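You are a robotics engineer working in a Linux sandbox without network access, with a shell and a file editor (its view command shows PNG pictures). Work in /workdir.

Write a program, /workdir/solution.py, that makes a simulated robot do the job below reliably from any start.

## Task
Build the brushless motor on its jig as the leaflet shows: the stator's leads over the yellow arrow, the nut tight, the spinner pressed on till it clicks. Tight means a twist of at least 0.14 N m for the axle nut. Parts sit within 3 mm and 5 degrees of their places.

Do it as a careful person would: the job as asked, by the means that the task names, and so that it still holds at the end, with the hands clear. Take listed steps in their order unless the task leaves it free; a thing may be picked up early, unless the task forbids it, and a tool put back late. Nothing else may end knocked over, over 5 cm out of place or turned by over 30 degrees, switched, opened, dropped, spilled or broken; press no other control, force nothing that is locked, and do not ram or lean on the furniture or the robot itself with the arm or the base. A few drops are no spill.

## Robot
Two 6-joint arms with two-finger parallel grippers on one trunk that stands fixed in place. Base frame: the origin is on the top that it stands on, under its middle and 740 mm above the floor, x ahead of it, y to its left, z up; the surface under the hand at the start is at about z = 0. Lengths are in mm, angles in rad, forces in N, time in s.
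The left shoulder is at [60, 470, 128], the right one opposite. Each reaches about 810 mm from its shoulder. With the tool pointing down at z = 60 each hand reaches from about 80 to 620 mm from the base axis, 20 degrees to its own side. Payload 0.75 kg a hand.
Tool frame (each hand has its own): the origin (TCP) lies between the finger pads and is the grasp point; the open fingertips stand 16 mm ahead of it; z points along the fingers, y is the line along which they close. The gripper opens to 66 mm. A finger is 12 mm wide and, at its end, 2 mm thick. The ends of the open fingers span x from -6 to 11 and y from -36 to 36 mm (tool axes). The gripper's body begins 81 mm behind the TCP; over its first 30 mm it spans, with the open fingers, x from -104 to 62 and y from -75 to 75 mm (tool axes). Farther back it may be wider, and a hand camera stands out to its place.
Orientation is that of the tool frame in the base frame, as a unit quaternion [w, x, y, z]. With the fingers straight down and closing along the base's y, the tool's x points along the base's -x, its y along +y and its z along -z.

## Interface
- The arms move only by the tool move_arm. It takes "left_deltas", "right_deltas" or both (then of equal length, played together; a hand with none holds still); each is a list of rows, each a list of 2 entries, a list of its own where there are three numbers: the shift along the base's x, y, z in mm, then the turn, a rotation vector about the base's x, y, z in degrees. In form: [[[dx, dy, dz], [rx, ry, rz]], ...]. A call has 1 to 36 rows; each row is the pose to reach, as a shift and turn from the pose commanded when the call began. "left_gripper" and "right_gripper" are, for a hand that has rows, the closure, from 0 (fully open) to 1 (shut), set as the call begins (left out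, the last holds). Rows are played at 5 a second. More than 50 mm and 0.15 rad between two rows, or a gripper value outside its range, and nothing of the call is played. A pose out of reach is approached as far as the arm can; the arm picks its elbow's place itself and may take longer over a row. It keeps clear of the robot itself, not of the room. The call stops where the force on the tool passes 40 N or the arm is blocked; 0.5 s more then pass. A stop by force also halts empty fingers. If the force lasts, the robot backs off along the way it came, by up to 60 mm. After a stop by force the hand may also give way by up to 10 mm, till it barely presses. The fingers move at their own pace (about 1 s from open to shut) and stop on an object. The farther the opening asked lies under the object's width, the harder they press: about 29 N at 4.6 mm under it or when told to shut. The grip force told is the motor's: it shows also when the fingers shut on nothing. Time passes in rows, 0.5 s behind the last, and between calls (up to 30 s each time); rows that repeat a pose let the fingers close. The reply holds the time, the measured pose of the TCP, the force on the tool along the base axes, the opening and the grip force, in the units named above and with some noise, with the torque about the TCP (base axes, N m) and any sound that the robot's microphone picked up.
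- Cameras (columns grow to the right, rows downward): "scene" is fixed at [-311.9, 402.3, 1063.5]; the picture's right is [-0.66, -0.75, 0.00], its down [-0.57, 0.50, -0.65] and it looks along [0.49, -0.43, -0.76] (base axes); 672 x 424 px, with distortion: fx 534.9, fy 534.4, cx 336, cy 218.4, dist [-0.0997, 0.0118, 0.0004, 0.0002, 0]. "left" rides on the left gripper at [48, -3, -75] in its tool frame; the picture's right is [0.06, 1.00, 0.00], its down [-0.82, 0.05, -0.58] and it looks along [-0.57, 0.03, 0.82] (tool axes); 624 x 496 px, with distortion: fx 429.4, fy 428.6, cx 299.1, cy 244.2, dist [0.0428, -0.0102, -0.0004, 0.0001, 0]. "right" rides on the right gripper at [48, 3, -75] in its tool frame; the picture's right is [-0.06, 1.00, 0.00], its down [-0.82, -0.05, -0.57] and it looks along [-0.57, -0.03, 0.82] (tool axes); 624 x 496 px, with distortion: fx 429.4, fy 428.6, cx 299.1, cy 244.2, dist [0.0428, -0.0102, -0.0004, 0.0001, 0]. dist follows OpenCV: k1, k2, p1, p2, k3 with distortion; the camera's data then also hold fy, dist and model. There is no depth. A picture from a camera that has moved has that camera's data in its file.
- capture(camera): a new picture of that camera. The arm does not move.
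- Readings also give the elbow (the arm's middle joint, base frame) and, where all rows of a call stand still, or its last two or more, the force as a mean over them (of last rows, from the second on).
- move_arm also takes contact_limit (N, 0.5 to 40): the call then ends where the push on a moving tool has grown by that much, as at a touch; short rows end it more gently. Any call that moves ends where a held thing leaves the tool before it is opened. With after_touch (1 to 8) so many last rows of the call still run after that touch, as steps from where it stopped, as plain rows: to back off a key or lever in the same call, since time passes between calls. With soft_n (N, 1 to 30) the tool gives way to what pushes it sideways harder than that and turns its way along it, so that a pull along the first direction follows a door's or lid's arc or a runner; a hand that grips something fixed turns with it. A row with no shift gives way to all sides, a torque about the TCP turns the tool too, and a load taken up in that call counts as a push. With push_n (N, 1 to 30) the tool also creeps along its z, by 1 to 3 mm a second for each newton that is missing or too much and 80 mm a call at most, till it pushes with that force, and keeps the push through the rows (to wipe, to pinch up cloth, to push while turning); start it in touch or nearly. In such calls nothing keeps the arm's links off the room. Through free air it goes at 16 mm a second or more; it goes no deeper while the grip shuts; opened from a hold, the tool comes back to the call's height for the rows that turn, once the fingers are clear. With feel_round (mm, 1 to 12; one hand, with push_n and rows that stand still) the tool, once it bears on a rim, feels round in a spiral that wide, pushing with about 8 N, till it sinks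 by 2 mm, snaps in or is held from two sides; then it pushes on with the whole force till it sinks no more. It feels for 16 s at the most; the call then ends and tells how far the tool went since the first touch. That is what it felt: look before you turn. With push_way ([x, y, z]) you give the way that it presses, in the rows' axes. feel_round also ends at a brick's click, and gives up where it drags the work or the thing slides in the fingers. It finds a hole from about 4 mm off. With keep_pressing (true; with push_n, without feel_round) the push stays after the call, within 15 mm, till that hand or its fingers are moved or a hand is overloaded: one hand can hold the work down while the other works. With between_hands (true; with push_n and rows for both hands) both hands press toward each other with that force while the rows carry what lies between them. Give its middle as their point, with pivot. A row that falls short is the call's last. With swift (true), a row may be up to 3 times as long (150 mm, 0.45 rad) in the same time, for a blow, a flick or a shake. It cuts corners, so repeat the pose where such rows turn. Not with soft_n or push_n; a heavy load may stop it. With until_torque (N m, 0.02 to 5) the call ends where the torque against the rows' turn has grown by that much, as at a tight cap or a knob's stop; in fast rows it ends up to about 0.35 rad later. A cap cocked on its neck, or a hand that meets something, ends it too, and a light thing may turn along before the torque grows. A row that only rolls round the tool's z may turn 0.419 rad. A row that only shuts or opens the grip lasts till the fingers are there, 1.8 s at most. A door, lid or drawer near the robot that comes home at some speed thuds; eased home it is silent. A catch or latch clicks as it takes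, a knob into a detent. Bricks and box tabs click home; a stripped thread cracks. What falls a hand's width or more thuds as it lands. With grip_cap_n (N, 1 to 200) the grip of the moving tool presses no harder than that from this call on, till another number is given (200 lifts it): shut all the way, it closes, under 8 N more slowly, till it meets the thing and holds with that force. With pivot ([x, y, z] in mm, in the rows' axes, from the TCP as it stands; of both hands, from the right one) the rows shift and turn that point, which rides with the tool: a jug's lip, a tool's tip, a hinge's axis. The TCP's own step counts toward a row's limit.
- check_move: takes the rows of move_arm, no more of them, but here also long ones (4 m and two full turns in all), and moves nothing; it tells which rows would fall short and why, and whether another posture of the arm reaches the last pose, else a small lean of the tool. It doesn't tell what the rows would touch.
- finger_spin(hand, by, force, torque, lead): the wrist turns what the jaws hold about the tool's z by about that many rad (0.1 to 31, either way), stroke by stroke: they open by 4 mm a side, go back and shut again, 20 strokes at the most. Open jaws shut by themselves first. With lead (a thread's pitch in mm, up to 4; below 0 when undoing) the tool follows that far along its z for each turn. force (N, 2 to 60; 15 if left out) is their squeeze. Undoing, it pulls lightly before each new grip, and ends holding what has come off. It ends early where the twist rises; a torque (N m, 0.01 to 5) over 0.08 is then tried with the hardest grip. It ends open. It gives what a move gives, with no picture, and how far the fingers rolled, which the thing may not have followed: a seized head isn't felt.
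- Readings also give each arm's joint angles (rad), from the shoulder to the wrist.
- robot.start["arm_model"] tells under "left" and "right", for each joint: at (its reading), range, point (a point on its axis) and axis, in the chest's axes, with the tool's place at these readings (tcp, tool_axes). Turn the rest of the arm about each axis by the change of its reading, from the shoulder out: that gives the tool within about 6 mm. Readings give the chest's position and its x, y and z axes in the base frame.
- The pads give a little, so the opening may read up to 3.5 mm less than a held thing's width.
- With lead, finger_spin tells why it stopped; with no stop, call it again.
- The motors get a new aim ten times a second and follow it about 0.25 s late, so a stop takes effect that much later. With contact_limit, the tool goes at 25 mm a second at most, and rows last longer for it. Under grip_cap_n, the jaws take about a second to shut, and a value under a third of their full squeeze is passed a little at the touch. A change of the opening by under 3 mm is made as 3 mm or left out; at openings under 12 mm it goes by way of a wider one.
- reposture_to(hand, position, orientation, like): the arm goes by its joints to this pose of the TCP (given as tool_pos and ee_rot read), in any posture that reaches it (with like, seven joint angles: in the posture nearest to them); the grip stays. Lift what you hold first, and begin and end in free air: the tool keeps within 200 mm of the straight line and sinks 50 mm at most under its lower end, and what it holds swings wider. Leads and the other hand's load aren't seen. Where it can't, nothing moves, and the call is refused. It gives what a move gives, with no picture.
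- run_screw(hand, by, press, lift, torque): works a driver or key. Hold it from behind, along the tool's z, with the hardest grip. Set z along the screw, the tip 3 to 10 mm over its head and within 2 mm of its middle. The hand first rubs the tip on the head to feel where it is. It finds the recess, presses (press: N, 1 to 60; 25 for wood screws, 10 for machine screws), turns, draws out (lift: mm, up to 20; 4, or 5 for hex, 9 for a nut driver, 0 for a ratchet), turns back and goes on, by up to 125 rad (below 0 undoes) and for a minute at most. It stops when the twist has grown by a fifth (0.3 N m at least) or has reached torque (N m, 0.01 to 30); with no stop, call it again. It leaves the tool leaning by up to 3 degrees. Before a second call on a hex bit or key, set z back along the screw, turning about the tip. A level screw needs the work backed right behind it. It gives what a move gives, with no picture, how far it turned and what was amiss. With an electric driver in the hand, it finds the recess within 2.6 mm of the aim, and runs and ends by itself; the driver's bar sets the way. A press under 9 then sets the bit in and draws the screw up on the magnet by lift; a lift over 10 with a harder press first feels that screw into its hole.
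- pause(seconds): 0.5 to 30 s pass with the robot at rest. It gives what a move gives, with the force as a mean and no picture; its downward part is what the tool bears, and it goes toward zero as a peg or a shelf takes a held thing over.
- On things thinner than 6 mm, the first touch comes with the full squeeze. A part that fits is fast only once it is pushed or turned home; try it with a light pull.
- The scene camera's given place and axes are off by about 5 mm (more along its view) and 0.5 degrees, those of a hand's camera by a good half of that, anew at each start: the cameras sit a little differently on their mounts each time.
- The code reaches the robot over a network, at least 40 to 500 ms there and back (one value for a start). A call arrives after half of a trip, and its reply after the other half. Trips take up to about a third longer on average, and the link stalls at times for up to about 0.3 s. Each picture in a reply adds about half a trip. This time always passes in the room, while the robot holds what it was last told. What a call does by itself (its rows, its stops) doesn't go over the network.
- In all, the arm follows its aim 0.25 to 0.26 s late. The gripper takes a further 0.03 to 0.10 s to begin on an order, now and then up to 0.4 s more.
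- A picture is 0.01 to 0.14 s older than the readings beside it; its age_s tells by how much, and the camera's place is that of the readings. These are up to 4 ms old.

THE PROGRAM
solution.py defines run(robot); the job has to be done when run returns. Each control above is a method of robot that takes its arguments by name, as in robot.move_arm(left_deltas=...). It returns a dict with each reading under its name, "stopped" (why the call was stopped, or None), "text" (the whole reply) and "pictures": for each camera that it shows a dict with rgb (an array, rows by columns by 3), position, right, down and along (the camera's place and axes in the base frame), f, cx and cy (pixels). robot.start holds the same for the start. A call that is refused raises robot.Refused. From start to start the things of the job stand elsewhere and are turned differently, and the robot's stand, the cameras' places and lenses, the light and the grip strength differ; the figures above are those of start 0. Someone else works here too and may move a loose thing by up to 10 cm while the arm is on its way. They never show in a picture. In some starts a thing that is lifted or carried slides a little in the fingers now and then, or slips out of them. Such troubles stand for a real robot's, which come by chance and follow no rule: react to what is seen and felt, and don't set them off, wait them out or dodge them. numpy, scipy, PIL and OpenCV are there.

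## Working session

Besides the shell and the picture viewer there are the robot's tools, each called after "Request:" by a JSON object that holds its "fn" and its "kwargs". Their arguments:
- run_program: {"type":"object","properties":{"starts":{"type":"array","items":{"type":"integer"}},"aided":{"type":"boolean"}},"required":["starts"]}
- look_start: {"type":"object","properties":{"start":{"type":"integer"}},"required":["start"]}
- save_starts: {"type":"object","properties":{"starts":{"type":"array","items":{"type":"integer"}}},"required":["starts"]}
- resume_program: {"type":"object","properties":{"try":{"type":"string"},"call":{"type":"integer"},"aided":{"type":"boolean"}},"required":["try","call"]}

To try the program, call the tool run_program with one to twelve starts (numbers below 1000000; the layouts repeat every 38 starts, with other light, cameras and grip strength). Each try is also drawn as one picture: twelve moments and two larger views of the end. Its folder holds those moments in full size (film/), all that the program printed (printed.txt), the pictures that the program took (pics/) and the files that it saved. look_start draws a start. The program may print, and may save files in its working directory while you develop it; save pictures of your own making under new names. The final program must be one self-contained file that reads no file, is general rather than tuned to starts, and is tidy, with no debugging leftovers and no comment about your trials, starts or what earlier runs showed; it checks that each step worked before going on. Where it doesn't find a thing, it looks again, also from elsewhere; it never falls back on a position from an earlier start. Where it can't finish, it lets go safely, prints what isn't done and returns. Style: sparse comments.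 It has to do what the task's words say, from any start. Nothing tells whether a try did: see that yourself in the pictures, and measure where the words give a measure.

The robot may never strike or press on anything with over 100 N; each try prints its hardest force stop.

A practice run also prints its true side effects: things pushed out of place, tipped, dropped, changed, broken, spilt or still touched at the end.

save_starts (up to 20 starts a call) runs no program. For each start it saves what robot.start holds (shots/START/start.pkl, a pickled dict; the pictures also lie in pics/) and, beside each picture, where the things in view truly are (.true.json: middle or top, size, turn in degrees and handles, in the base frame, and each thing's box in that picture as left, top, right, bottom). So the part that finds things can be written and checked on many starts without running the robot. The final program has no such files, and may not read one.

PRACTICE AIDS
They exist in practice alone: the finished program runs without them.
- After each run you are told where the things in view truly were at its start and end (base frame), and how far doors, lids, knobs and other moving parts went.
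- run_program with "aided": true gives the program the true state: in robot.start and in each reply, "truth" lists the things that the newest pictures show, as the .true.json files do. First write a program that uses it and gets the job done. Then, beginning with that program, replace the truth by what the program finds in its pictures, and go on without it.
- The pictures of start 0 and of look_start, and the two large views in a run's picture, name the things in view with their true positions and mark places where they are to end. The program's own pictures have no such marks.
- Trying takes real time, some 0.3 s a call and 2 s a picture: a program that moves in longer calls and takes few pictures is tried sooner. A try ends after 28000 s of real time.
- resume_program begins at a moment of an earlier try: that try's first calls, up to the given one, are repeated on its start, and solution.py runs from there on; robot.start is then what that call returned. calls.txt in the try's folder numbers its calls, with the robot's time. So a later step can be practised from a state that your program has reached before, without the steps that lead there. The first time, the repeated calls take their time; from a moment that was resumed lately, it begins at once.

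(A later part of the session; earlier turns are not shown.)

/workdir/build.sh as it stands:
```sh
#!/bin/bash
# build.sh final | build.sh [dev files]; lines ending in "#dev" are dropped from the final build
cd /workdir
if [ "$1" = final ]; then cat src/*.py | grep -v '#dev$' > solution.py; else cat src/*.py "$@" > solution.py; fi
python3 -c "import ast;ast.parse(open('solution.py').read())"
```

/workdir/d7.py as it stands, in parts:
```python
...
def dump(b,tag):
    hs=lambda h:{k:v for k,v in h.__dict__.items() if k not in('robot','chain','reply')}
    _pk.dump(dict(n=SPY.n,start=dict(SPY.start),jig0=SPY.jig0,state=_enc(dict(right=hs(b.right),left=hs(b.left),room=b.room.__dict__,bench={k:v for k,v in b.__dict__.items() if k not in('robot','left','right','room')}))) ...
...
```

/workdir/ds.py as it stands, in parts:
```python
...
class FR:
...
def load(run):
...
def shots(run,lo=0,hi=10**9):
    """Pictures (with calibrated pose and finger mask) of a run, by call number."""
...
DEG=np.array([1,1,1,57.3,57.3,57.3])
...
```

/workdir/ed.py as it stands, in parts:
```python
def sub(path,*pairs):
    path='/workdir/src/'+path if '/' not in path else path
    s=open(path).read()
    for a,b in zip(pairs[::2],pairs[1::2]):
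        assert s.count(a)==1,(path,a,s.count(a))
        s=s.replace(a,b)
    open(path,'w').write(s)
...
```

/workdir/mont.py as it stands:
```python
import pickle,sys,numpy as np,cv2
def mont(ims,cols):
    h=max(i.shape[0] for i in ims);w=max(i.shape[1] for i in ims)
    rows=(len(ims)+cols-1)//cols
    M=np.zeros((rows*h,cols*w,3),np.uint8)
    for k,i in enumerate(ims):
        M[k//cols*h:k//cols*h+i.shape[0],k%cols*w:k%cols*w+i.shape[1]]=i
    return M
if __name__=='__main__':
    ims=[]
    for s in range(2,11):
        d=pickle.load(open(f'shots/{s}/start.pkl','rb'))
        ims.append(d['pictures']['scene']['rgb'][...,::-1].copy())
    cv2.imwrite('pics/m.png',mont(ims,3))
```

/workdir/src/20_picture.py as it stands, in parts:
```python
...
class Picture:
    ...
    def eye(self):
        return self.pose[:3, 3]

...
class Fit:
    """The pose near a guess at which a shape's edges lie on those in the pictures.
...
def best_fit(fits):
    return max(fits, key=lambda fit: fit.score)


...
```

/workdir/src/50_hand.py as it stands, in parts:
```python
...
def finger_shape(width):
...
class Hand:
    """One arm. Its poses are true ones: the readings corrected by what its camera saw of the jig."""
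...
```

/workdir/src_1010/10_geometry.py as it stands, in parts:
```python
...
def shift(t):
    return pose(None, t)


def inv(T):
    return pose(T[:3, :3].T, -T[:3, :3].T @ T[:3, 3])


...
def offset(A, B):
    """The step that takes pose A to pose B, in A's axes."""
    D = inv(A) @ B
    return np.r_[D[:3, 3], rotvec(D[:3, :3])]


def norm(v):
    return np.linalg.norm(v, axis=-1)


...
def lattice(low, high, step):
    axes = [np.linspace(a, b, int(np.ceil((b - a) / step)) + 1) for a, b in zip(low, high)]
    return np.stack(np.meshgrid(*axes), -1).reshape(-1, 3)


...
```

```bash
cd /workdir && cat src/65_moves.py
```

```text
# ---------------------------------------------------------------- planning moves

HOVER = 36.0
TIPPING = np.radians([-41, 49])  # The leans between which a hand can tip a part over near the table.


def cheapest(options):
    return sorted((option for option in options if option[0] < np.inf), key=lambda option: option[0])


def within_reach(hand, T):
    """Joints for a pose, or for one a little nearer to or farther from the shoulder."""
    outward = unit((T[:3, 3] - hand.chain.shoulder) * [1, 1, 0])
    for change in (0, -15, 15, -35, 35, -70, 70, -120):
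        q = hand.joints(shift(outward * change) @ T)
        if q is not None:
            return q
    return None


def twist(hand, tools):
    """How far the wrist has to roll for these tool poses."""
    outward = unit((tools[..., :3, 3] - hand.chain.shoulder) * [1, 1, 0])
    return np.arccos(np.clip((tools[..., :3, 1] * np.cross(Z, outward)).sum(-1), -1, 1))


def strain(hand, tools):
    worst = 0
    for T in tools:
        if worst < np.inf:
            worst = max(worst, hand.chain.strain(hand.joints(T)))
    return worst


def route(hand, room, goal, onward=()):
    """A clear path of joint poses to a goal, as low as it can be; None if there is none."""
    balls = gripper_balls(round(hand.width))
    if hand.part:
        balls = np.concatenate([balls, load_balls(hand.part, hand.held)])
    now, end, beyond = hand.tool(), hand.joints(goal), [hand.joints(T) for T in onward]
    if any(q is None for q in [end, *beyond]):
        return None
    middle = pose(facing(0), [290, 0.5 * hand.chain.shoulder[1], 230])
    ways = [(height, []) for height in (0, 85, 118, 150, 200, 260)] + [(170, [middle])]
    ways = ways[int(norm(goal[:2, 3] - now[:2, 3]) > 70):]
    ample = np.array([22 if name == "axle" else 12 for name, group in room.solids.items() for _ in group])
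    for clearance, (height, detour) in itertools.product((ample, 12, 4), ways):
        raised = [[shift(Z * (height - T[2, 3])) @ T] if T[2, 3] < height - 5 else [] for T in (now, goal)]
        stops = [hand.q, *(within_reach(hand, T) for T in raised[0] + detour + raised[1]), end]
        if any(q is None for q in stops):
            continue
        legs = list(zip(stops, stops[1:]))
        poses = np.array([now] + [hand.tool(q) for a, b in legs for q in hand.between(a, b, 10)])
        gaps = room.gaps(poses, balls)
        needed = [gaps[k] - 1 + 0.25 * norm(poses[:, :3, 3] - poses[k, :3, 3])[:, None] for k in (0, -1)]
        if (gaps >= np.minimum(clearance, np.minimum(*needed))).all():
            path = [q for a, b in legs for q in [a] + hand.between(a, b)][1:]
            if all(map(hand.chain.tucked_in, path[2:])) and hand.allowed(path + beyond):
                return path
    return None


def viewpoint(hand, target, turn, lean, distance):
    """The tool pose from which the camera sees a target just beyond the fingertips."""
    R = facing(azimuth(target - hand.chain.shoulder) + turn, lean)
    return pose(R, target - R @ (hand.seat[:3, 3] + distance * np.array([-0.45, 0, 0.893])))


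def pinching(point, yaw, lean):
    return pose(facing(yaw, lean), point) @ shift(-PADS)


def pinch_point(part, T):
    """Where a part is held to be turned over: in its widest place, with the fingertips off the ground."""
    P = apply(T, Z * part.bulk[0][2] / 2)
    return P + Z * max(0, 8.5 - P[2] + (T - part.resting(T[:3, :3]))[2, 3])


def turning_grasps(part, T):
    if is_lying(T):
        yaws = azimuth(T[:3, 2]) + np.array([0, np.pi])
    else:
        yaws = [yaw for yaw in np.radians(np.arange(0, 360, 15))
                if part is not STATOR or abs(heading(yaw) @ T[:3, 0]) > 0.65]
    choices = list(itertools.product(yaws, np.linspace(-0.75, 0.75, 7)))
    return (np.array([inv(T) @ pinching(pinch_point(part, T), yaw, lean) for yaw, lean in choices]),
            np.array([4 * lean ** 2 for _, lean in choices]))


def grasps(part, T):
    """Tool poses in the frame of a part at T that come from above, with a cost for each."""
    up = T[2, :3]
    if abs(up[2]) > 0.87:
        yaws, reach = np.radians(np.arange(5, 360, 10)), 3
    else:
        yaws = azimuth(up) + np.radians([0, 12, -12, 24, -24, 180, 168, 192, 156, 204])
        reach = 0.35 * part.radius
    found = []
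    for yaw in yaws:
        for lean in np.radians(np.arange(-180, 180, 7.5)):
            R = facing(yaw, lean)
            if up @ R[:, 2] > -0.6 or up[2] > 0.87 and abs(lean) > 0.8:
                continue
            height = min(part.tips + 3 + 4 * abs(np.sin(lean)), part.height - 3 * (abs(lean) > 0.8))
            if up[2] < -0.87:
                height = min(height, part.height / 2)
            pad = np.array([0 if part is NUT and lean == 0 else PAD, 0, 16 - reach])
            cost = 4 * np.arccos(min(1, -up @ R[:, 2])) ** 2 + 12 * (up @ R[:, 1]) ** 2
            found.append((pose(R, Z * height - R @ pad), cost + (part is STATOR and abs(R[0, 1]) > 0.8)))
    if abs(up[2]) < 0.3:
        for roll, side in itertools.product(np.linspace(-0.8, 0.8, 9), (-1, 1)):
            down = -heading(azimuth(up) + roll)
            R = np.column_stack([np.cross(Z * side, down), Z * side, down])
            found.append((pose(R, part.middle - R @ [PAD, 0, 18.5 - part.radius]), 3 + 10 * roll ** 2))
    return np.array([G for G, _ in found]), np.array([cost for _, cost in found])


class OnAxle:
    """The poses in which a part can end on the axle."""

    def __init__(self, jig, part):
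        poses = spun(jig @ shift(Z * part.seat))
        self.poses = poses[[len(poses) // 2]] if part is STATOR else poses
        self.rise = max(AXLE_TOP, NUT.seat + NUT.height * (part is SPINNER)) + 22 - part.seat
        self.steepest = 0.1 if part is NUT else 1.45 if part is SPINNER else 1.0

    def ends(self, held):
        return self.poses


class SetAside:
    """Poses in which a part can rest on free spots in one attitude."""
    rise, steepest = 30, 1.0

    def __init__(self, spots, rest):
        self.spots, self.rest = spots, rest

    def ends(self, held):
        return np.concatenate([spun(spot, 8) for spot in self.spots]) @ self.rest


class LayAside:
    """Poses in which a part can be laid on its side on free spots."""
    rise, steepest = 30, 1.0

    def __init__(self, part, spots):
        self.part, self.spots = part, spots

    def ends(self, held):
        back = -inv(held)[:3, 2]
        up, lean = unit(back * [1, 1, 0]), np.arcsin(back[2])
        pitch = np.clip(lean - np.clip(lean, -0.75, 0.75), -0.7, 0.3)
        return self.spots @ self.part.resting(rot(-Y * pitch) @ np.array([Z, np.cross(up, Z), up]))


def upward(part, T):
    """The way up, in its own axes, of a tumbled part that lies on level ground as it does at T."""
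    rest = part.lying if is_lying(T) else np.pi * (tilt(T) > 2)
    return unit(T[2, :3] * [1, 1, 0]) * np.sin(rest) + Z * np.cos(rest)


class TurnOver:
    """Poses in which a tumbled part can be set down as it lies, with room for the right hand to tip it over."""
    rise, steepest = 30, 1.0

    def __init__(self, hand, room, part, T):
        self.part, self.up = part, upward(part, T)
        leans = np.linspace(*TIPPING, 4) if hand.side == "right" else [0]
        sweep = np.array([pinching(Z * up, 0, lean) for up in (22 if part is BELL else 10, 50) for lean in leans])
        balls = gripper_balls(min(66, round(2 * part.radius + 10)))
        costs = [(room.crowding(S @ sweep, balls, ["table", part], 15).sum(), S)
                 for spot in free_spots(hand, room, part, 40) for S in spun(spot)]
        reached = (S for _, S in cheapest(costs) if strain(hand, S @ sweep) < 1)
        self.spots = np.array(list(itertools.islice(reached, 12)))

    def ends(self, held):
        ahead = unit(np.cross(held[1, :3], self.up))
        return self.spots @ self.part.resting(np.array([ahead, np.cross(self.up, ahead), self.up]))


def best_places(hand, room, part, held, goal, count):
    """Those of a goal's poses that the hand can take a part down to, as (cost, pose), best first."""
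    places, found = goal.ends(held), []
    places = places[slant(places @ inv(held)) < goal.steepest]
    if not len(places):
        return []
    tools = places @ inv(held)
    balls = gripper_balls(round(part.breadth(inv(held)) + 6))
    costs = room.crowding(shift(Z * 2.5) @ tools, balls, [part])
    if np.isinf(costs).all():
        costs = room.crowding(shift(Z * 9) @ tools, balls, [part]) + LAST_RESORT
    costs += 0.5 * twist(hand, tools) ** 2 + 4 * slant(tools) ** 2
    for k in np.argsort(costs)[:min(40, np.isfinite(costs).sum())]:
        if sum(cost <= costs[k] for cost, _ in found) >= count:
            break
        found.append((costs[k] + strain(hand, [shift(Z * up) @ tools[k] for up in (-3, goal.rise)]), places[k]))
    return cheapest(found)[:count]


def best_grasps(hand, room, part, T, goal, tried=()):
    """Grasps that are clear and in reach at both ends, as (cost, grasp, opening), best first."""
    choices, base_costs = (turning_grasps if isinstance(goal, TurnOver) else grasps)(part, T)
    for tool in tried:
        if norm(tool[:3, 3] - T[:3, 3]) < 50:
            base_costs += 2.0 * (abs((T @ choices)[:, :3, 1] @ tool[:3, 1]) > 0.93)
    useful = [slant(goal.ends(inv(G))[:1] @ G)[0] < goal.steepest - 0.05 for G in choices]
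    breadths, options, found = np.array([part.breadth(G) for G in choices]), [], []
    for breadth, (spare, extra) in itertools.product(set(breadths[useful]), ((15, 0), (9, 1.5))):
        opening, group = min(66, round(breadth + spare)), useful & (breadths == breadth)
        tools, balls = T @ choices[group], gripper_balls(opening)
        costs = base_costs[group] + extra + 0.15 * twist(hand, tools) ** 2
        for back in (0, 15, HOVER):
            costs += room.crowding(tools @ shift(-Z * back), balls, [part]) / 2
        astray = [room.gaps(shift(4 * way) @ tools, balls, [part]).min(1) for way in (X, -X, Y, -Y)]
        costs += 2.5 * (np.min(astray, 0) < 0.3)
        options += [(cost, G, opening) for cost, G in zip(costs, choices[group])]
    for cost, G, opening in cheapest(options):
        cost += strain(hand, [T @ G, T @ G @ shift(-Z * HOVER), shift(Z * 30) @ T @ G])
        if cost < LAST_RESORT:
            places = best_places(hand, room, part, inv(G), goal, 1)
            found += [(cost + more, G, opening) for more, _ in places if more < LAST_RESORT]
        if len(found) == 12:
            break
    return cheapest(found)


def free_spots(hand, room, part, count):
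    """Clear places on the table or a board that a hand can reach, and the right one take a part from."""
    width = {STATOR: 40, SPINNER: 32}.get(part, part.radius + 4)
    points = lattice((140, -540, 0), (500, 140, 0), 12)
    points[:, 2] = room.ground(points, width + 6)
    points = points[np.isfinite(points[:, 2])]
    spots = np.array([shift(P) for P in points])
    ring = np.concatenate([arc(r, z, 10, ANY)[:, 0] for r in (width, width / 2, 1) for z in (6, 22)])
    gaps = room.gaps(spots, np.c_[ring, np.zeros(len(ring))], ["table", "boards", part]).min(1)
    far = np.maximum(norm(points[:, :2] - hand.chain.shoulder[:2]), norm(points[:, :2] - RIGHT_SHOULDER))
    headroom = room.gaps(spots, np.array([[0, 0, 130, 0]]), ["table", part]).min(1)
    costs = (np.maximum(1 - gaps / 45, 0) * 3 + np.maximum(1 - headroom / 115, 0) * 4
             + (np.maximum(abs(far - 400) - 90, 0) / 80) ** 2)
    chosen = []
    for k in np.argsort(np.where(gaps > 8, costs, np.inf))[:(gaps > 8).sum()]:
        if all(norm(points[k] - spot[:3, 3]) > 45 for spot in chosen):
            chosen.append(spots[k])
        if len(chosen) == count:
            break
    return chosen


def asides(hand, room, part):
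    """The ways to set a part aside: standing, and the spinner also lying so that the right hand can get at it."""
    standing = free_spots(hand, room, part, 5)
    if not standing:
        return []
    goals = [SetAside(standing, np.eye(4))]
    if part is SPINNER:
        spots = np.concatenate([spun(spot, 12) for spot in standing])
        tools = spots @ pose(facing(np.pi, 0.75), Z * (part.radius + 12))
        near = norm((tools @ [0, 0, -200, 1])[:, :2] - RIGHT_SHOULDER)
        clear = room.gaps(tools, gripper_balls(round(part.waist + 15)), ["table", part]).min(1) > 4
        goals.append(LayAside(part, spots[clear & (near > 230) & (near < 520)]))
    return [goal for goal in goals if len(goal.spots)]
```

```bash
cd /workdir && cat src/50_hand.py; python3 fv.py 3 0.6 032_start102:106 109 112 115 118
```

```text
# ---------------------------------------------------------------- an arm

JOINTS = [0, 1, 3, 4, 5, 6]
LAST_RESORT = 50  # The cost of a move that is never planned for, but made if nothing else is left.
DEAD_BAND = np.array([3.5, 11, 10, 3.5, 4.5, 6]) / 1000
# Joint offsets, sag, the camera's seat (shift, turn) and the shoulder's seat (shift, tilt).
FLAWS = np.array([0.05] * 6 + [0.02] * 6 + [1, 1, 1] + [0.006] * 3 + [15, 15, 3, 0.003, 0.003])


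class Chain:
    def __init__(self, start, side):
        model, chest = start["arm_model"][side], np.array(start["chest position"])
        self.rest = np.array(model["at"])[JOINTS]
        self.low, self.high = np.array(model["range"])[JOINTS].T
        self.high[0] = 1.39  # Turned farther inward, the arm would meet the trunk.
        self.points = np.array(model["point"])[JOINTS] + chest
        self.axes = unit(np.array(model["axis"])[JOINTS])
        self.tip = pose(orthonormal(np.array(model["tool_axes"]).T), model["tcp"] + chest)
        self.shoulder = self.points[1]
        straight, J = self.solve(np.r_[self.rest[:3], 0, 0, 0])
        self.signs = np.sign((straight[:3, :3].T @ J[3:])[[2, 1, 2], [3, 4, 5]])

    def solve(self, q):
        """The tool's pose and Jacobian."""
        R, t, axes, points = np.eye(3), np.zeros(3), [], []
        for axis, point, turn in zip(self.axes, self.points, q - self.rest):
            axes.append(R @ axis)
            points.append(R @ point + t)
            R = R @ rot(axis * turn)
            t = points[-1] - R @ point
        T = pose(R, t) @ self.tip
        return T, np.r_[np.cross(axes, T[:3, 3] - points).T, np.array(axes).T]

    def forward(self, q):
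        return self.solve(q)[0]

    def refine(self, T, q):
        for _ in range(8):
            now, J = self.solve(q)
            miss = np.r_[T[:3, 3] - now[:3, 3], rotvec(T[:3, :3] @ now[:3, :3].T)]
            step = np.linalg.lstsq(J, miss, rcond=1e-6)[0]
            q = q + step / max(1, abs(step).max() / 0.3)
            if abs(step).max() < 1e-4:
                break
        return q

    def inverse(self, T):
        """Joints for a pose, with the elbow up and the wrist bent down; None if out of reach."""
        elbow, wrist = self.points[2], self.points[4]
        upper, fore = norm(elbow - self.shoulder), norm(wrist - elbow)
        goal = apply(T @ inv(self.tip), wrist) - self.shoulder
        if not 130 < norm(goal) < upper + fore - 7 or self.off_base(T) < 180:
            return None

        def angles(v):
            d = norm(v)
            lift = np.arcsin(v[2] / d) + np.arccos((upper ** 2 + d * d - fore ** 2) / (2 * upper * d))
            bend = np.arccos((upper ** 2 + fore ** 2 - d * d) / (2 * upper * fore))
            return np.array([azimuth(v) * self.axes[0, 2], -lift, -bend])

        q = self.rest.copy()
        q[:3] += angles(goal) - angles(wrist - self.shoulder)
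        q[0] = wrap(q[0])
        q[3:] = 0
        R = self.forward(q)[:3, :3].T @ T[:3, :3]
        q[3:] = np.arctan2(R[1, 2], R[0, 2]), np.arccos(np.clip(R[2, 2], -1, 1)), np.arctan2(R[2, 1], -R[2, 0])
        q[3:] *= self.signs
        if (q < self.low + 0.05).any() or (q > self.high - 0.05).any() or not self.tucked_in(q, 8):
            return None
        return q

    def tucked_in(self, q, margin=0):
        """Whether the elbow keeps off any wall beside or behind the arm."""
        turns = q - self.rest
        elbow = rot(self.axes[0] * turns[0]) @ rot(self.axes[1] * turns[1]) @ (self.points[2] - self.shoulder)
        return elbow[1] * np.sign(self.shoulder[1]) < 70 - margin and elbow[0] > margin - 180

    def off_base(self, T):
        return norm(apply(T, -Z * 90) - self.shoulder + Z * 78)

    def strain(self, q):
        """A cost that grows as the wrist straightens, and is high where no room is left for corrections."""
        if q is None:
            return np.inf
        if (q[4] < 0.3 or q[2] < 0.65 or (q < self.low + 0.13).any() or (q > self.high - 0.09).any()
                or self.off_base(self.forward(q)) < 190):
            return LAST_RESORT
        return 10 * max(0, 0.75 - q[4]) ** 2


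def finger_shape(width):
    edges = []
    for s in (-1, 1):
        y = s * (width / 2 + 0.1)
        edges += [line((7.2, y, 16), (0.1, y, 16), 6, -s * Y, DARK),
                  line((-1.73, y, 14), (-9.75, y, -34), 14, -s * Y - X, DARK),
                  line((9.03, y + 2.05 * s, 14.5), (11.78, y + 6.67 * s, 2), 10, X + Z, DARK)]
    return lambda eye: np.concatenate(edges)


class Hand:
    """One arm. Its poses are true ones: the readings corrected by what its camera saw of the jig."""

    def __init__(self, robot, side):
        self.robot, self.side = robot, side
        self.chain = Chain(robot.start, side)
        self.bias, self.first, self.pairs, self.sounds = np.zeros(3), np.eye(3), [], ""
        self.note(robot.start)
        self.first = self.read[:3, :3]
        # The hand starts out told to point straight down, and sags a little from there.
        sag = rotvec(DOWN @ self.first.T) * (slant(self.read) < 0.05)
        self.aim = self.q + DEAD_BAND * (np.linalg.pinv(self.chain.solve(self.q)[1][3:5] * DEAD_BAND) @ sag[:2])
        self.lag = np.array([-DEAD_BAND, DEAD_BAND])
        self.mount = inv(self.read) @ Picture(robot.start["pictures"][side]).told
        self.seat = self.mount
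        self.flaws = np.zeros(len(FLAWS))
        self.sights = []
        self.part = self.held = None

    def note(self, reply):
        self.reply = reply
        w, *xyz = reply[self.side + "_ee_rot"]
        self.read = pose(Rotation.from_quat([*xyz, w]).as_matrix(), reply[self.side + "_tool_pos"])
        unbiased = shift(self.bias - self.read[:3, :3] @ self.first.T @ self.bias) @ self.read
        self.q = self.chain.refine(unbiased, np.array(reply[self.side + "_joint angles"])[JOINTS])
        self.width = reply[self.side + "_width"]
        self.force = np.array(reply[self.side + "_wrist_force"])
        self.moment = reply[self.side + "_moment"][2]
        self.sounds += str(reply.get("heard", ""))

    def camera(self, q, flaws=None):
        f = self.flaws if flaws is None else flaws
        load = -self.chain.solve(q)[1][2] / 400
        base = pose(rot([f[21], f[22], 0]), f[18:21])
        return base @ self.chain.forward(q + f[:6] + f[6:12] * load) @ nudged(self.seat, f[12:18])

    def tool(self, q=None):
        return self.camera(self.q if q is None else q) @ inv(self.seat)

    def joints(self, T):
        read = T
        for _ in range(3):
            q = self.chain.inverse(read)
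            if q is None:
                return None
            read = T @ inv(self.tool(q)) @ self.chain.forward(q)
        return self.chain.inverse(read)

    def look(self):
        picture = Picture(self.robot.capture(camera=self.side)["pictures"][self.side])
        tool = picture.told @ inv(self.mount)
        # The camera's and the tool's readings differ by a constant shift.
        self.pairs.append(np.c_[np.eye(3) - self.read[:3, :3] @ self.first.T, tool[:3, 3] - self.read[:3, 3]])
        rows = np.concatenate(self.pairs + [0.3 * np.eye(3, 4)])
        self.bias = np.linalg.lstsq(rows[:, :3], rows[:, 3], rcond=None)[0]
        self.q = picture.q = self.chain.refine(tool, self.q)
        picture.pose = self.camera(picture.q)
        corners = np.array([[8.7, 0, 16], [-1.4, 0, 16], [8.7, 1.5, 16], [-12.5, 0, -50], [20, 20, -35],
                            [20, 70, -35], [-12.5, 70, -50]]) + Y * self.width / 2
        for s in (-1, 1):
            picture.hide(picture.lens(apply(inv(self.seat), corners * [1, s, 1])))
        return picture

    def find_fingers(self, pictures):
        """Learns where the camera really sits from where it sees the open fingers."""
        views = [copy.copy(picture) for picture in pictures]
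        for view in views:
            view.pose, view.free = np.eye(4), np.ones_like(view.free)
        fits = [Fit(views, finger_shape(66), inv(self.mount), [3, 3, 4, 0.007, 0.007, 0.007], (14, 8, 4, 2, 2),
                    inv(self.mount) @ shift([x, y, 0])) for x in (-3, 3) for y in (-4, 0, 4)]
        best = best_fit(fits)
        if best.quality > 0.6:
            self.seat = inv(best.pose)
        return best.quality > 0.6

    def learn(self, picture=None, jig=None, fit=None):
        """Works out the arm's flaws, with a new sight of the jig if there is one."""
        if picture:
            play = np.diag([0.25] * 3 + [0.0012] * 3) ** 2
            spread = 4 * np.linalg.inv(fit.info + 1e-6 * np.eye(6)) + play
            weight = np.linalg.inv(np.linalg.cholesky(spread))
            self.sights.append((picture.q, inv(picture.pose) @ fit.pose, jig, weight))

        def misses(z):
            seen = [weight @ offset(T, inv(self.camera(q, z * FLAWS)) @ jig) for q, T, jig, weight in self.sights]
            return np.concatenate([z, *seen])

        self.flaws = FLAWS * least_squares(misses, self.flaws / FLAWS, method="lm", ftol=1e-4, xtol=1e-4).x

    def rows(self, aims):
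        start, turn, rows = self.chain.forward(self.aim), np.zeros(3), []
        for T in map(self.chain.forward, aims):
            short = rotvec(T[:3, :3] @ start[:3, :3].T)
            turn = min((short, short - 2 * np.pi * unit(short)), key=lambda v: norm(v - turn))
            rows.append([(T[:3, 3] - start[:3, 3]).round(3).tolist(), np.degrees(turn).round(4).tolist()])
        return rows

    def allowed(self, path):
        """Whether the robot can follow a path of joint poses without meeting itself."""
        picks = np.unique(np.linspace(0, len(path) - 1, 30).round().astype(int))
        try:
            reply = self.robot.check_move(**{self.side + "_deltas": self.rows(np.array(path)[picks])})
        except self.robot.Refused:
            return False
        return not any("fall short" in key for key in reply)

    def play(self, aims, **options):
        """Sends joint aims as rows; tells whether they were all played."""
        self.note(self.robot.move_arm(**{self.side + "_deltas": self.rows(aims)}, **options))
        done = not self.reply["stopped"] and not any("out of reach" in key for key in self.reply)
        self.aim = np.array(aims[-1] if done else self.q)
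        if part := self.part:
            least = max(3, min(part.waist, part.breadth(inv(self.held))) - 8)
            if self.width < least or "left the tool" in str(self.reply["stopped"]):
                self.part = None
                raise Trouble(f"the {part.name} slipped out of the hand")
        return done

    def roll(self, end, step=0.148, **options):
        """Turns the last joint alone."""
        angles = np.linspace(self.aim[5], end, int(abs(end - self.aim[5]) / step) + 2)[1:]
        aims = [np.r_[self.aim[:5], angle] for angle in angles]
        return all(self.play(aims[first:first + 36], **options) for first in range(0, len(aims), 36))

    def eased(self):
        """The lead over the joints that leaves none of them about to slip."""
        return np.clip(self.aim - self.q, *(self.lag + [[1], [-1]] * DEAD_BAND * 0.6))

    def is_pushed(self):
        """Whether the force reading is more than the joints' friction explains."""
        return norm(self.force) > 26 or self.force[2] > 12

    def grip(self, width, **options):
        self.play([self.q + self.eased()] * 2, **{self.side + "_gripper": float(np.clip(1 - width / 66, 0, 1))}, **options)

    def between(self, a, b, step=28):
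        """Joint poses that lead from one to another in rows of allowed length."""
        poses = [self.chain.forward(a + (b - a) * k / 4) for k in range(5)]
        moves = np.array([offset(A, B) for A, B in zip(poses, poses[1:])])
        count = int(4 * max(norm(moves[:, :3]).max() / step, norm(moves[:, 3:]).max() / 0.1)) + 1
        return [a + (b - a) * k / count for k in range(1, count + 1)]

    def straight(self, A, B, step=6):
        """Joint poses along a straight line; None if part of it is out of reach."""
        move = offset(A, B)
        count = int(max(norm(move[:3]) / step, norm(move[3:]) / 0.05)) + 1
        path = [self.joints(nudged(A, move * k / count)) for k in range(1, count + 1)]
        if any(q is None for q in path) or abs(np.diff([path[0], *path], axis=0)).max() > 0.3:
            return None
        return path

    def slide(self, T, step=6, **options):
        path = self.straight(self.tool(), T, step)
        if path is None or abs(path[0] - self.q).max() > 0.3:
            return False
        return self.follow(path, **options)

    def follow(self, path, **options):
        """Goes through joint poses, leading each joint by the lag that its friction causes."""
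        path = np.array([self.q, *path])
        ways = np.clip(np.diff(path, axis=0) / 0.001, -1, 1)
        aims = path[1:] + self.lag.mean(0) + ways * (self.lag[1] - self.lag[0]) / 2
        for first in range(0, len(aims), 30):
            if not self.play(aims[first:first + 30], **options):
                return False
        for j in np.flatnonzero((abs(ways[-1]) == 1) & (abs(path[-1] - path[-5:][0]) > 0.006)):
            self.lag[:, j] += 0.6 * (self.aim[j] - self.q[j] - self.lag[int(ways[-1, j] > 0), j])
        return True

    def settle(self, T, sideways=0.5, upright=1.0, angle=0.015, point=(0, 0, 0), tries=14):
        """Nudges the sticking joints till the tool, or a point on it, is where T puts it."""
        scale = np.array([sideways, sideways, upright, angle, angle, 1.5 * angle])
        for _ in range(tries):
            now = self.tool()
            miss = np.r_[apply(T, point) - apply(now, point), rotvec(T[:3, :3] @ now[:3, :3].T)] / scale
            if max(norm(miss[:2]), abs(miss[2]), norm(miss[3:5]), abs(miss[5])) < 1:
                return True
            J = self.chain.solve(self.q)[1]
            J[:3] += np.cross(J[3:].T, now[:3, :3] @ point).T
            step = cheapest_step(J / scale[:, None], miss)
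            step /= max(1, abs(step).max() / 0.03)
            way, before = (step > 0).astype(int), self.q
            lead = np.where(step == 0, self.eased(), self.lag[way, range(6)])
            if not self.play([before + step + lead]) or self.is_pushed():
                return False
            for j in np.flatnonzero(step):
                change = self.aim[j] - self.q[j] - self.lag[way[j], j]
                if abs(self.q[j] - before[j]) < 0.001:
                    change = np.sign(step[j]) * max(0.001, 0.2 * DEAD_BAND[j], 0.6 * abs(step[j]))
                else:
                    change *= 0.6
                self.lag[way[j], j] += change
                self.lag[1 - way[j], j] += 0.4 * change
            half = np.clip((self.lag[1] - self.lag[0]) / 2, 0.6 * DEAD_BAND, 1.6 * DEAD_BAND)
            self.lag = self.lag.mean(0) + [-half, half]
        return False


def cheapest_step(J, miss):
    """The joint step that best removes a miss, moving few joints, as each lands with some scatter."""
    best = (np.inf, None)
    for choice in range(1, 64):
        used = (choice >> np.arange(6)) % 2 == 1
        step = np.zeros(6)
        step[used] = np.linalg.lstsq(J[:, used], miss, rcond=None)[0]
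        scatter = np.where(abs(step) > 0.003, 0.0015, 0.0025) * used
        cost = ((miss - J @ step) ** 2).sum() + ((J * scatter) ** 2).sum()
        if cost < best[0]:
            best = (cost, step)
    return best[1]
```

View /workdir/pics/m.png

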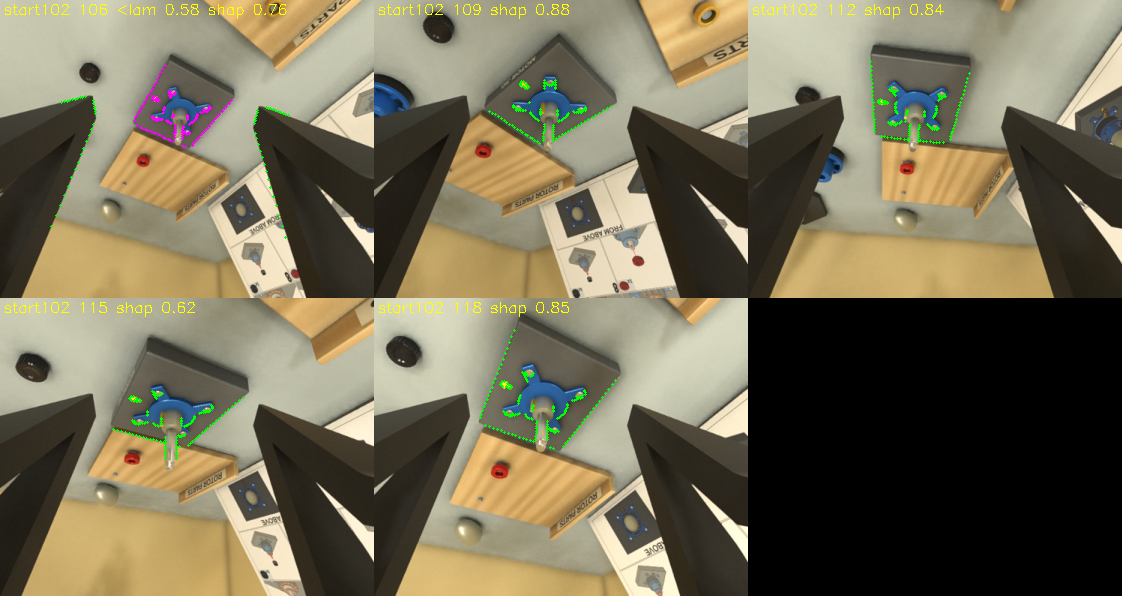

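```bash
cd /workdir && cat src/20_picture.py | sed -n 95,255p; cat > o14.py <<'EOF'
from ds import *
import sys,os
from multiprocessing import Pool
def job(r):
    run=os.path.basename(r); out=[]
    try: P,d=shots(run)
    except Exception: return out
    for side in('right','left'):
        ps=[p for p in P if p.side==side and p.width>64][:5]
        if len(ps)<3: continue
        h=Hand(FR(d['start']),side)
        out.append((run,side,h.mount,[np.uint8(np.clip(p.rgb,0,255)) for p in ps],{k:v for k,v in d['start']['pictures'][side].items() if k!='rgb'}))
    return out
if __name__=='__main__':
    rs=sorted(glob.glob('runs/02[89]_*')+glob.glob('runs/03*'))
    with Pool(2) as pool: res=[x for o in pool.map(job,rs) for x in o]
    pickle.dump(res,open('tmp/fingers.pkl','wb')); print(len(res))
EOF
python3 o14.py
```

```text
def rim(points, along, out, colour):
    return np.stack(np.broadcast_arrays(points, along, out, colour), 1).astype(float)


def line(a, b, count, out, colour):
    a, b = np.asarray(a, float), np.asarray(b, float)
    return rim(a + (b - a) * (np.arange(count)[:, None] + 0.5) / count, unit(b - a), out, colour)


def arc(radius, z, count, colour, start=0.0, end=2 * np.pi, centre=(0, 0, 0)):
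    out = heading(start + (end - start) * (np.arange(count) + 0.5) / count)
    return rim(out * radius + Z * z + centre, np.cross(Z, out), out, colour)


def bore(radius, z, count, colour):
    return arc(radius, z, count, colour) * np.array([1, 1, -1, 1])[:, None]


def turned_away(edges, eye, limit=0.0):
    return edges[(unit(eye - edges[:, 0]) * edges[:, 2]).sum(1) < limit]


def flanks(radius, low, high, count, colour, eye):
    """The two straight sides of an upright cylinder's outline."""
    if norm(eye[:2]) < radius + 0.25 * abs(eye[2] - high):
        return np.zeros((0, 4, 3))
    outs = heading(azimuth(eye) + np.array([-1, 1]) * np.arccos(radius / norm(eye[:2])))
    return np.concatenate([line(o * radius + Z * low, o * radius + Z * high, count, o, colour) for o in outs])


def outline(profile, colour, eye, spacing=2.0):
    """The outline of a convex turned shape, given as (radius, z) from its foot up."""
    corners = np.array(profile, float)
    faces = unit(np.diff(corners, axis=0))[:, ::-1] * [1, -1]
    faces = np.concatenate([[[0, -1]], faces, [[0, 1]]])
    edges = []
    for (r, z), below, above in zip(corners, faces, faces[1:]):
        ring = arc(r, z, int(2 * np.pi * r / spacing), colour)
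        normals = [ring[:, 2] * face[0] + Z * face[1] for face in (below, above)]
        fronts = [((eye - ring[:, 0]) * n).sum(1) > 0 for n in normals]
        ring[:, 2] = unit(sum(normals))
        edges.append(ring[fronts[0] != fronts[1]])
    for a, b, face in zip(corners, corners[1:], faces[1:]):
        cosine = (face @ a - face[1] * eye[2]) / (face[0] * norm(eye[:2]) + 1e-9)
        length = norm(b - a) * norm(np.cross(unit(eye), Z))
        if abs(cosine) < 0.97 and length > spacing:
            for o in heading(azimuth(eye) + np.array([-1, 1]) * np.arccos(cosine)):
                edges.append(line(o * a[0] + Z * a[1], o * b[0] + Z * b[1], int(length / spacing),
                                  o * face[0] + Z * face[1], colour))
    return np.concatenate(edges)


def stepped_outline(drums, colour, eye, spacing=2.0):
    """The outline of two cylinders (radius, low, high) that stand one on the other."""
    edges = []
    for (r, *ends), (radius, low, high) in (drums, drums[::-1]):
        own = outline([(r, z) for z in ends], colour, eye, spacing)
        rays = own[:, 0] + np.linspace(-2, 2, 41)[:, None, None] * radius * unit(eye - own[:, 0])
        edges.append(own[~((norm(rays[..., :2]) < radius) & (low < rays[..., 2]) & (rays[..., 2] < high)).any(0)])
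    return np.concatenate(edges)


def behind(points, eye, radius, low, high):
    """Which points an upright cylinder round the origin hides."""
    rays = eye - points
    steps = (np.linspace(low, high, 12)[:, None] - points[:, 2]) / np.maximum(rays[:, 2], 1e-3)
    passed = points[:, :2] + steps[..., None] * rays[:, :2]
    return ((norm(passed) < radius) & (steps > 1e-3)).any(0)


def drawn(picture, T, edges):
    """Edge points in the picture, with their tangents and outward normals."""
    at, ahead, outside = picture.project(edges[:, 0] + 0.1 * np.array([0 * edges[:, 1], edges[:, 1], edges[:, 2]]), T)
    tangent = unit(ahead - at)
    normal = tangent[:, ::-1] * [-1, 1]
    return at, tangent, normal * np.where(((outside - at) * normal).sum(1) < 0, -1, 1)[:, None]


def agreement(picture, T, edges, shifts):
    """How well edges agree with the picture's, from 0 to 1, when moved by each of some level shifts."""
    at, _, normal = drawn(picture, T, edges)
    moves = np.float32([picture.project(edges[:, 0], shift(way) @ T) - at for way in (X, Y)])
    u, v = (np.clip(np.float32(shifts) @ moves[..., k] + np.float32(at[:, k] + 0.5), 0, picture.size[k] - 1)
            .astype(int) for k in (0, 1))
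    index, total = v * picture.size[0] + u, 0
    for colour in np.unique(edges[:, 3], axis=0):
        same = (edges[:, 3] == colour).all(1)
        slope = picture.slopes(tuple(colour)).take(index[:, same]) * np.complex64(normal[same] @ [-1, 1j])
        strength = np.maximum((slope.real if colour.any() else abs(slope.real)) - abs(slope.imag), 0)
        total += (picture.free.take(index[:, same]) * strength / (strength + 4)).sum(1)
    return total / max(len(edges), 1) + np.zeros(len(shifts))


def best_shift(picture, shape, T, span):
    """Slides a shape sideways by up to span mm; gives the best agreement and the pose for it."""
    step = max(0.6, 2 * norm(picture.eye - T[:3, 3]) / picture.focal[0])
    shifts = lattice((-span, -span, 0), (span, span, 0), step)
    scores = agreement(picture, T, shape(apply(inv(T), picture.eye)), shifts[:, :2])
    return scores.max(), shift(shifts[scores.argmax()]) @ T


def find_edges(picture, T, edges, reach):
    """Looks across each edge point for the picture's edge, up to reach pixels away."""
    colour = edges[:, 3]
    at, tangent, normal = drawn(picture, T, edges)
    steps = np.arange(-reach - 2, reach + 2.1, 0.5)
    across = at[:, None] + normal[:, None] * steps[:, None]
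    profile = sum(sample(picture.rgb, across + k * tangent[:, None]) for k in (-1, 0, 1)) / 3
    slope = -2 * gaussian_filter1d(profile, 1.6, axis=1, order=1)
    strength = np.where(colour.any(1)[:, None], (slope * colour[:, None]).sum(2), norm(slope @ TINT))
    seen = picture.shows(across)
    strength = np.where(seen, strength, 0)
    best = np.argmax((strength * (1 - 0.4 * (steps / (reach + 2)) ** 2))[:, 4:-4], 1) + 4
    before, peak, after = (strength[np.arange(len(at)), best + k] for k in (-1, 0, 1))
    fine = np.clip(0.5 * (before - after) / np.minimum(before - 2 * peak + after, -1e-6), -1, 1)
    found = at + normal * (steps[best] + 0.5 * fine)[:, None]
    sharp = (peak > 2.5) & (peak > 0.97 * np.maximum(before, after)) & (np.minimum(before, after) > 0)
    visible = seen[:, len(steps) // 2 - 4:len(steps) // 2 + 5].all(1)
    return found, normal, sharp & visible, visible


class Fit:
    """The pose near a guess at which a shape's edges lie on those in the pictures.

    Blur makes things look a little larger or smaller, so the edges may also move outward together.
    """

    def __init__(self, pictures, shape, guess, slack, reaches=(8, 5, 3, 2, 2), start=None):
        prior = np.diag(1 / np.r_[slack, 0.35] ** 2)
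        T = guess if start is None else start
        for reach in reaches:
            rows, misses, self.visible = [np.zeros((0, 7))], [np.zeros(0)], 0
            for picture in pictures:
                edges = shape(apply(inv(T), picture.eye))
                found, normal, good, visible = find_edges(picture, T, edges, reach)
                points, normal = edges[good, 0], normal[good]
                at = picture.project(points, T)
                moves = ((picture.project(points + 0.01 * np.eye(3)[:, None], T) - at) * normal).sum(2).T * 100
                rows.append(np.c_[moves, np.cross(points, moves), np.ones(len(at))])
                misses.append(((at - found[good]) * normal).sum(1))
                self.visible += visible.sum()
            A, miss = np.concatenate(rows), np.concatenate(misses)
            drift, step = np.r_[offset(guess, T), 0], np.zeros(7)
            for scale in np.geomspace(reach, max(0.45, reach / 5), 6):
                weight = 1 / (1 + ((miss + A @ step) / scale) ** 2) / 0.7 ** 2
                info = A.T @ (A * weight[:, None])
                step = -np.linalg.solve(info + prior, A.T @ (weight * miss) + prior @ drift)
            T = nudged(T, step[:6])
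        self.pose, self.slack = T, slack
        self.info = info[:6, :6] - np.outer(info[:6, 6], info[6, :6]) / (info[6, 6] + prior[6, 6])
        self.hits = int((abs(miss + A @ step) < max(1.0, 140 / norm(pictures[0].eye - T[:3, 3]))).sum())
        self.quality, self.score = self.hits / max(self.visible, 1), self.hits / (self.visible + 20)


def best_fit(fits):
    return max(fits, key=lambda fit: fit.score)


def highest(candidates):
    return max(candidates, key=lambda candidate: candidate[0])
50
```

```bash
cd /workdir && cat > o15.py <<'EOF'
from ds import *
import sys,os
res=pickle.load(open('tmp/fingers.pkl','rb'))
def views_of(x):
    run,side,mount,ims,data=x; V=[]
    for im in ims:
        p=Picture(dict(data,rgb=im)); p.pose=np.eye(4); V.append(p)
    return V
def ff(views,mount):
    fits = [Fit(views, finger_shape(66), inv(mount), [3, 3, 4, 0.007, 0.007, 0.007], (14, 8, 4, 2, 2),
                inv(mount) @ shift([x, y, 0])) for x in (-3, 3) for y in (-4, 0, 4)]
    return best_fit(fits),fits
if __name__=='__main__':
  out=[]
  for x in res:
    V=views_of(x); b1,_=ff(V[:1],x[2]); b,fs=ff(V,x[2])
    out.append((b.quality,x[0][4:],x[1],b1.quality,offset(x[2],inv(b.pose))*DEG,[round(f.quality,2) for f in fs]))
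  for o in sorted(out,key=lambda o:o[0])[:14]: print(f'{o[0]:.2f}',o[1],o[2],f'{o[3]:.2f}',o[4],np.array(o[5]))
  print(np.sort([o[0] for o in out]))
EOF
python3 o15.py
```

```text
0.58 start102 left 0.62 [ 3.24 -3.88 -5.99  0.24 -0.51 -0.36] [0.48 0.58 0.19 0.13 0.29 0.19]
0.64 start116 left 0.65 [0.19 4.63 4.8  0.23 0.3  0.8 ] [0.41 0.13 0.17 0.51 0.64 0.43]
0.88 start93 left 0.93 [ 0.41  0.13  5.72 -0.64 -0.38 -0.37] [0.38 0.18 0.45 0.58 0.88 0.67]
0.95 start90 right 0.87 [-0.07 -0.01  4.12 -0.48  0.17  0.01] [0.49 0.68 0.44 0.61 0.95 0.61]
0.95 start96 left 0.97 [ 1.86  2.51 -5.56  0.46 -0.   -0.16] [0.95 0.95 0.41 0.65 0.56 0.4 ]
0.96 start103 left 0.98 [ 0.09  0.6   2.44 -0.31 -0.01 -0.38] [0.4  0.96 0.42 0.54 0.96 0.42]
0.96 start101 right 1.00 [-0.53  1.03 -6.08  0.84  0.55  0.1 ] [0.82 0.96 0.82 0.64 0.26 0.38]
0.97 start116 right 1.00 [ 0.39  1.35 -5.2   0.32  0.58  0.28] [0.97 0.97 0.52 0.62 0.73 0.97]
0.97 start74 right 1.00 [-0.7   3.35 -5.03  0.35  0.14  0.27] [0.41 0.97 0.52 0.83 0.97 0.82]
0.97 start71 right 0.93 [ 0.88  0.4  -3.71  0.68  0.43  0.13] [0.97 0.97 0.48 0.53 0.51 0.26]
0.97 start94 right 0.98 [ 2.17 -1.43 -0.82  0.08  1.    0.06] [0.97 0.6  0.4  0.97 0.35 0.2 ]
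0.97 start100 left 0.98 [ 2.55  0.3  -0.97 -0.06  0.17 -0.16] [0.98 0.69 0.29 0.98 0.56 0.22]
0.98 start95 right 1.00 [ 0.41  0.18 -3.97  0.42  0.72  0.16] [0.98 0.98 0.48 0.49 0.69 0.6 ]
0.98 start126 right 1.00 [ 0.41  1.19 -4.79  0.33  0.17  0.16] [0.98 0.98 0.86 0.62 0.63 0.67]
[0.58 0.64 0.88 0.95 0.95 0.96 0.96 0.97 0.97 0.97 0.97 0.97 0.98 0.98 0.98 0.99 0.99 0.99 0.99 0.99 0.99 0.99 0.99 0.99 0.99 0.99 0.99 0.99 0.99 0.99 0.99 0.99 0.99 0.99 0.99 0.99 0.99 0.99 0.99
 0.99 0.99 1.   1.   1.   1.   1.   1.   1.   1.   1.  ]
```

```bash
cd /workdir && cat > o16.py <<'EOF'
from o15 import *
import time
from multiprocessing import Pool
def ff2(views,mount):
    fits = [Fit(views[:3], finger_shape(66), inv(mount), [3, 3, 4, 0.007, 0.007, 0.007], (14, 8, 4, 2),
                inv(mount) @ shift(P)) for P in itertools.product((-3,0,3),(-4,-2,0,2,4),(-5,0,5))]
    b=best_fit(fits)
    return Fit(views,finger_shape(66),inv(mount),b.slack,(4,2,2),b.pose),fits
def job(x):
    V=views_of(x); t=time.process_time(); b,fs=ff2(V,x[2]); t=time.process_time()-t; a,_=ff(V,x[2])
    return (b.quality,x[0][4:],x[1],a.quality,offset(x[2],inv(b.pose))*DEG,sum(f.quality>b.quality-.05 for f in fs),norm(offset(inv(a.pose),inv(b.pose))[:3]),t)
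if __name__=='__main__':
  with Pool(2) as p: out=p.map(job,res)
  for o in sorted(out,key=lambda o:o[0])[:5]+sorted(out,key=lambda o:o[5])[:6]+sorted(out,key=lambda o:-o[6])[:5]: print(f'{o[0]:.2f}',o[1],o[2],f'{o[3]:.2f}',o[4],o[5],f'{o[6]:.1f} {o[7]:.1f}s')
  print(np.std([o[4] for o in out],0),np.mean([o[4] for o in out],0))
EOF
python3 o16.py
```

```text
0.88 start93 left 0.88 [ 0.41  0.13  5.72 -0.64 -0.38 -0.37] 10 0.0 0.3s
0.95 start90 right 0.95 [-0.06 -0.    4.12 -0.48  0.17  0.01] 18 0.0 0.3s
0.95 start96 left 0.95 [ 1.86  2.51 -5.56  0.46  0.   -0.16] 15 0.0 0.3s
0.96 start103 left 0.96 [ 0.09  0.6   2.44 -0.31 -0.01 -0.38] 17 0.0 0.3s
0.96 start101 right 0.96 [-0.54  1.03 -6.07  0.84  0.55  0.1 ] 12 0.0 0.3s
0.98 start116 left 0.64 [-0.57  1.02 10.13 -0.97 -0.31 -0.02] 1 6.5 0.3s
0.98 start102 left 0.58 [ 2.02 -2.69 -6.14  0.93  0.13 -0.41] 3 1.7 0.3s
0.99 start78 left 0.99 [-2.05 -2.88  7.19 -0.32 -0.8   0.04] 9 0.0 0.3s
0.99 start81 right 0.99 [ 2.19 -1.64 -2.42  0.47  0.72  0.37] 10 0.0 0.3s
0.88 start93 left 0.88 [ 0.41  0.13  5.72 -0.64 -0.38 -0.37] 10 0.0 0.3s
0.99 start86 right 0.99 [ 0.08 -0.03 -5.12  0.8   0.52 -0.02] 11 0.0 0.3s
0.98 start116 left 0.64 [-0.57  1.02 10.13 -0.97 -0.31 -0.02] 1 6.5 0.3s
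0.98 start102 left 0.58 [ 2.02 -2.69 -6.14  0.93  0.13 -0.41] 3 1.7 0.3s
0.98 start126 right 0.98 [ 0.42  1.18 -4.79  0.33  0.17  0.16] 12 0.0 0.3s
0.99 start100 right 0.99 [-0.52  0.35 -3.02  0.46  0.49  0.11] 16 0.0 0.3s
0.96 start101 right 0.96 [-0.54  1.03 -6.07  0.84  0.55  0.1 ] 12 0.0 0.3s
[1.23 1.38 3.92 0.45 0.41 0.22] [ 0.02  0.21 -0.8   0.07  0.22  0.05]
```

```bash
cd /workdir && grep -n "def lattice" -A4 src/10_geometry.py && python3 - <<'EOF'
from ed import *
sub('src/50_hand.py','''        fits = [Fit(views, finger_shape(66), inv(self.mount), [3, 3, 4, 0.007, 0.007, 0.007], (14, 8, 4, 2, 2),
                    inv(self.mount) @ shift([x, y, 0])) for x in (-3, 3) for y in (-4, 0, 4)]
        best = best_fit(fits)
''','''        told, slack = inv(self.mount), [3, 3, 4, 0.007, 0.007, 0.007]
        best = best_fit(Fit(views[:3], finger_shape(66), told, slack, (14, 8, 4, 2), shift(P) @ told)
                        for P in lattice((-4, -4, -12), (4, 4, 12), 2))
        best = Fit(views, finger_shape(66), told, slack, (4, 2, 2), best.pose)
''')
EOF
cat > o16.py <<'EOF'
from o15 import *
import time
from multiprocessing import Pool
def ff2(views,mount,left):
    told=inv(mount)
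    fits = [Fit(views[:3], finger_shape(66), told, [3, 3, 4, 0.007, 0.007, 0.007], (14, 8, 4, 2),
                shift(P)@told if left else told@shift(P)) for P in lattice((-4,-4,-12),(4,4,12),2)]
    b=best_fit(fits)
    return Fit(views,finger_shape(66),inv(mount),b.slack,(4,2,2),b.pose),fits
def job(x):
    V=views_of(x); t=time.process_time(); b,fs=ff2(V,x[2],0); t=time.process_time()-t; a,fa=ff2(V,x[2],1)
    return (b.quality,x[0][4:],x[1],a.quality,offset(x[2],inv(b.pose))*DEG,sum(f.quality>b.quality-.05 for f in fs),norm(offset(inv(a.pose),inv(b.pose))[:3]),t,sum(f.quality>b.quality-.05 for f in fa))
if __name__=='__main__':
  with Pool(2) as p: out=p.map(job,res)
  for o in sorted(out,key=lambda o:o[0])[:3]+sorted(out,key=lambda o:o[5])[:4]+sorted(out,key=lambda o:o[8])[:4]+sorted(out,key=lambda o:-o[6])[:2]: print(f'{o[0]:.2f}',o[1],o[2],f'{o[3]:.2f}',o[4],o[5],o[8],f'{o[6]:.1f} {o[7]:.1f}s')
EOF
python3 o16.py
```

```text
105:def lattice(low, high, step):
106-    axes = [np.linspace(a, b, int(np.ceil((b - a) / step)) + 1) for a, b in zip(low, high)]
107-    return np.stack(np.meshgrid(*axes), -1).reshape(-1, 3)
108-
109-
0.88 start93 left 0.88 [ 0.41  0.13  5.72 -0.64 -0.38 -0.37] 54 56 0.0 2.3s
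0.95 start90 right 0.95 [-0.07 -0.01  4.12 -0.48  0.17  0.01] 79 77 0.0 2.3s
0.95 start96 left 0.95 [ 1.86  2.51 -5.56  0.46 -0.   -0.16] 85 86 0.0 2.4s
0.98 start116 left 0.98 [-0.57  1.02 10.13 -0.97 -0.31 -0.02] 8 40 0.0 2.2s
0.98 start102 left 0.98 [ 2.02 -2.69 -6.14  0.93  0.13 -0.41] 36 60 0.0 2.3s
0.99 start81 right 0.99 [ 2.19 -1.64 -2.43  0.47  0.72  0.37] 53 58 0.0 2.3s
0.99 start78 left 0.99 [-2.05 -2.88  7.19 -0.33 -0.8   0.04] 54 53 0.0 2.4s
0.98 start116 left 0.98 [-0.57  1.02 10.13 -0.97 -0.31 -0.02] 8 40 0.0 2.2s
0.99 start78 left 0.99 [-2.05 -2.88  7.19 -0.33 -0.8   0.04] 54 53 0.0 2.4s
0.88 start93 left 0.88 [ 0.41  0.13  5.72 -0.64 -0.38 -0.37] 54 56 0.0 2.3s
0.99 start81 right 0.99 [ 2.19 -1.64 -2.43  0.47  0.72  0.37] 53 58 0.0 2.3s
0.99 start86 right 0.99 [ 0.08 -0.03 -5.12  0.8   0.52 -0.02] 73 82 0.0 2.2s
0.96 start101 right 0.96 [-0.54  1.03 -6.07  0.84  0.55  0.1 ] 74 83 0.0 2.3s
```

```bash
cd /workdir && ./build.sh devlog.py d7.py && df -h . | tail -1 && du -sh runs
```

```text
/dev/vda        252G   11G   71G  14% /
8.6G	runs
```

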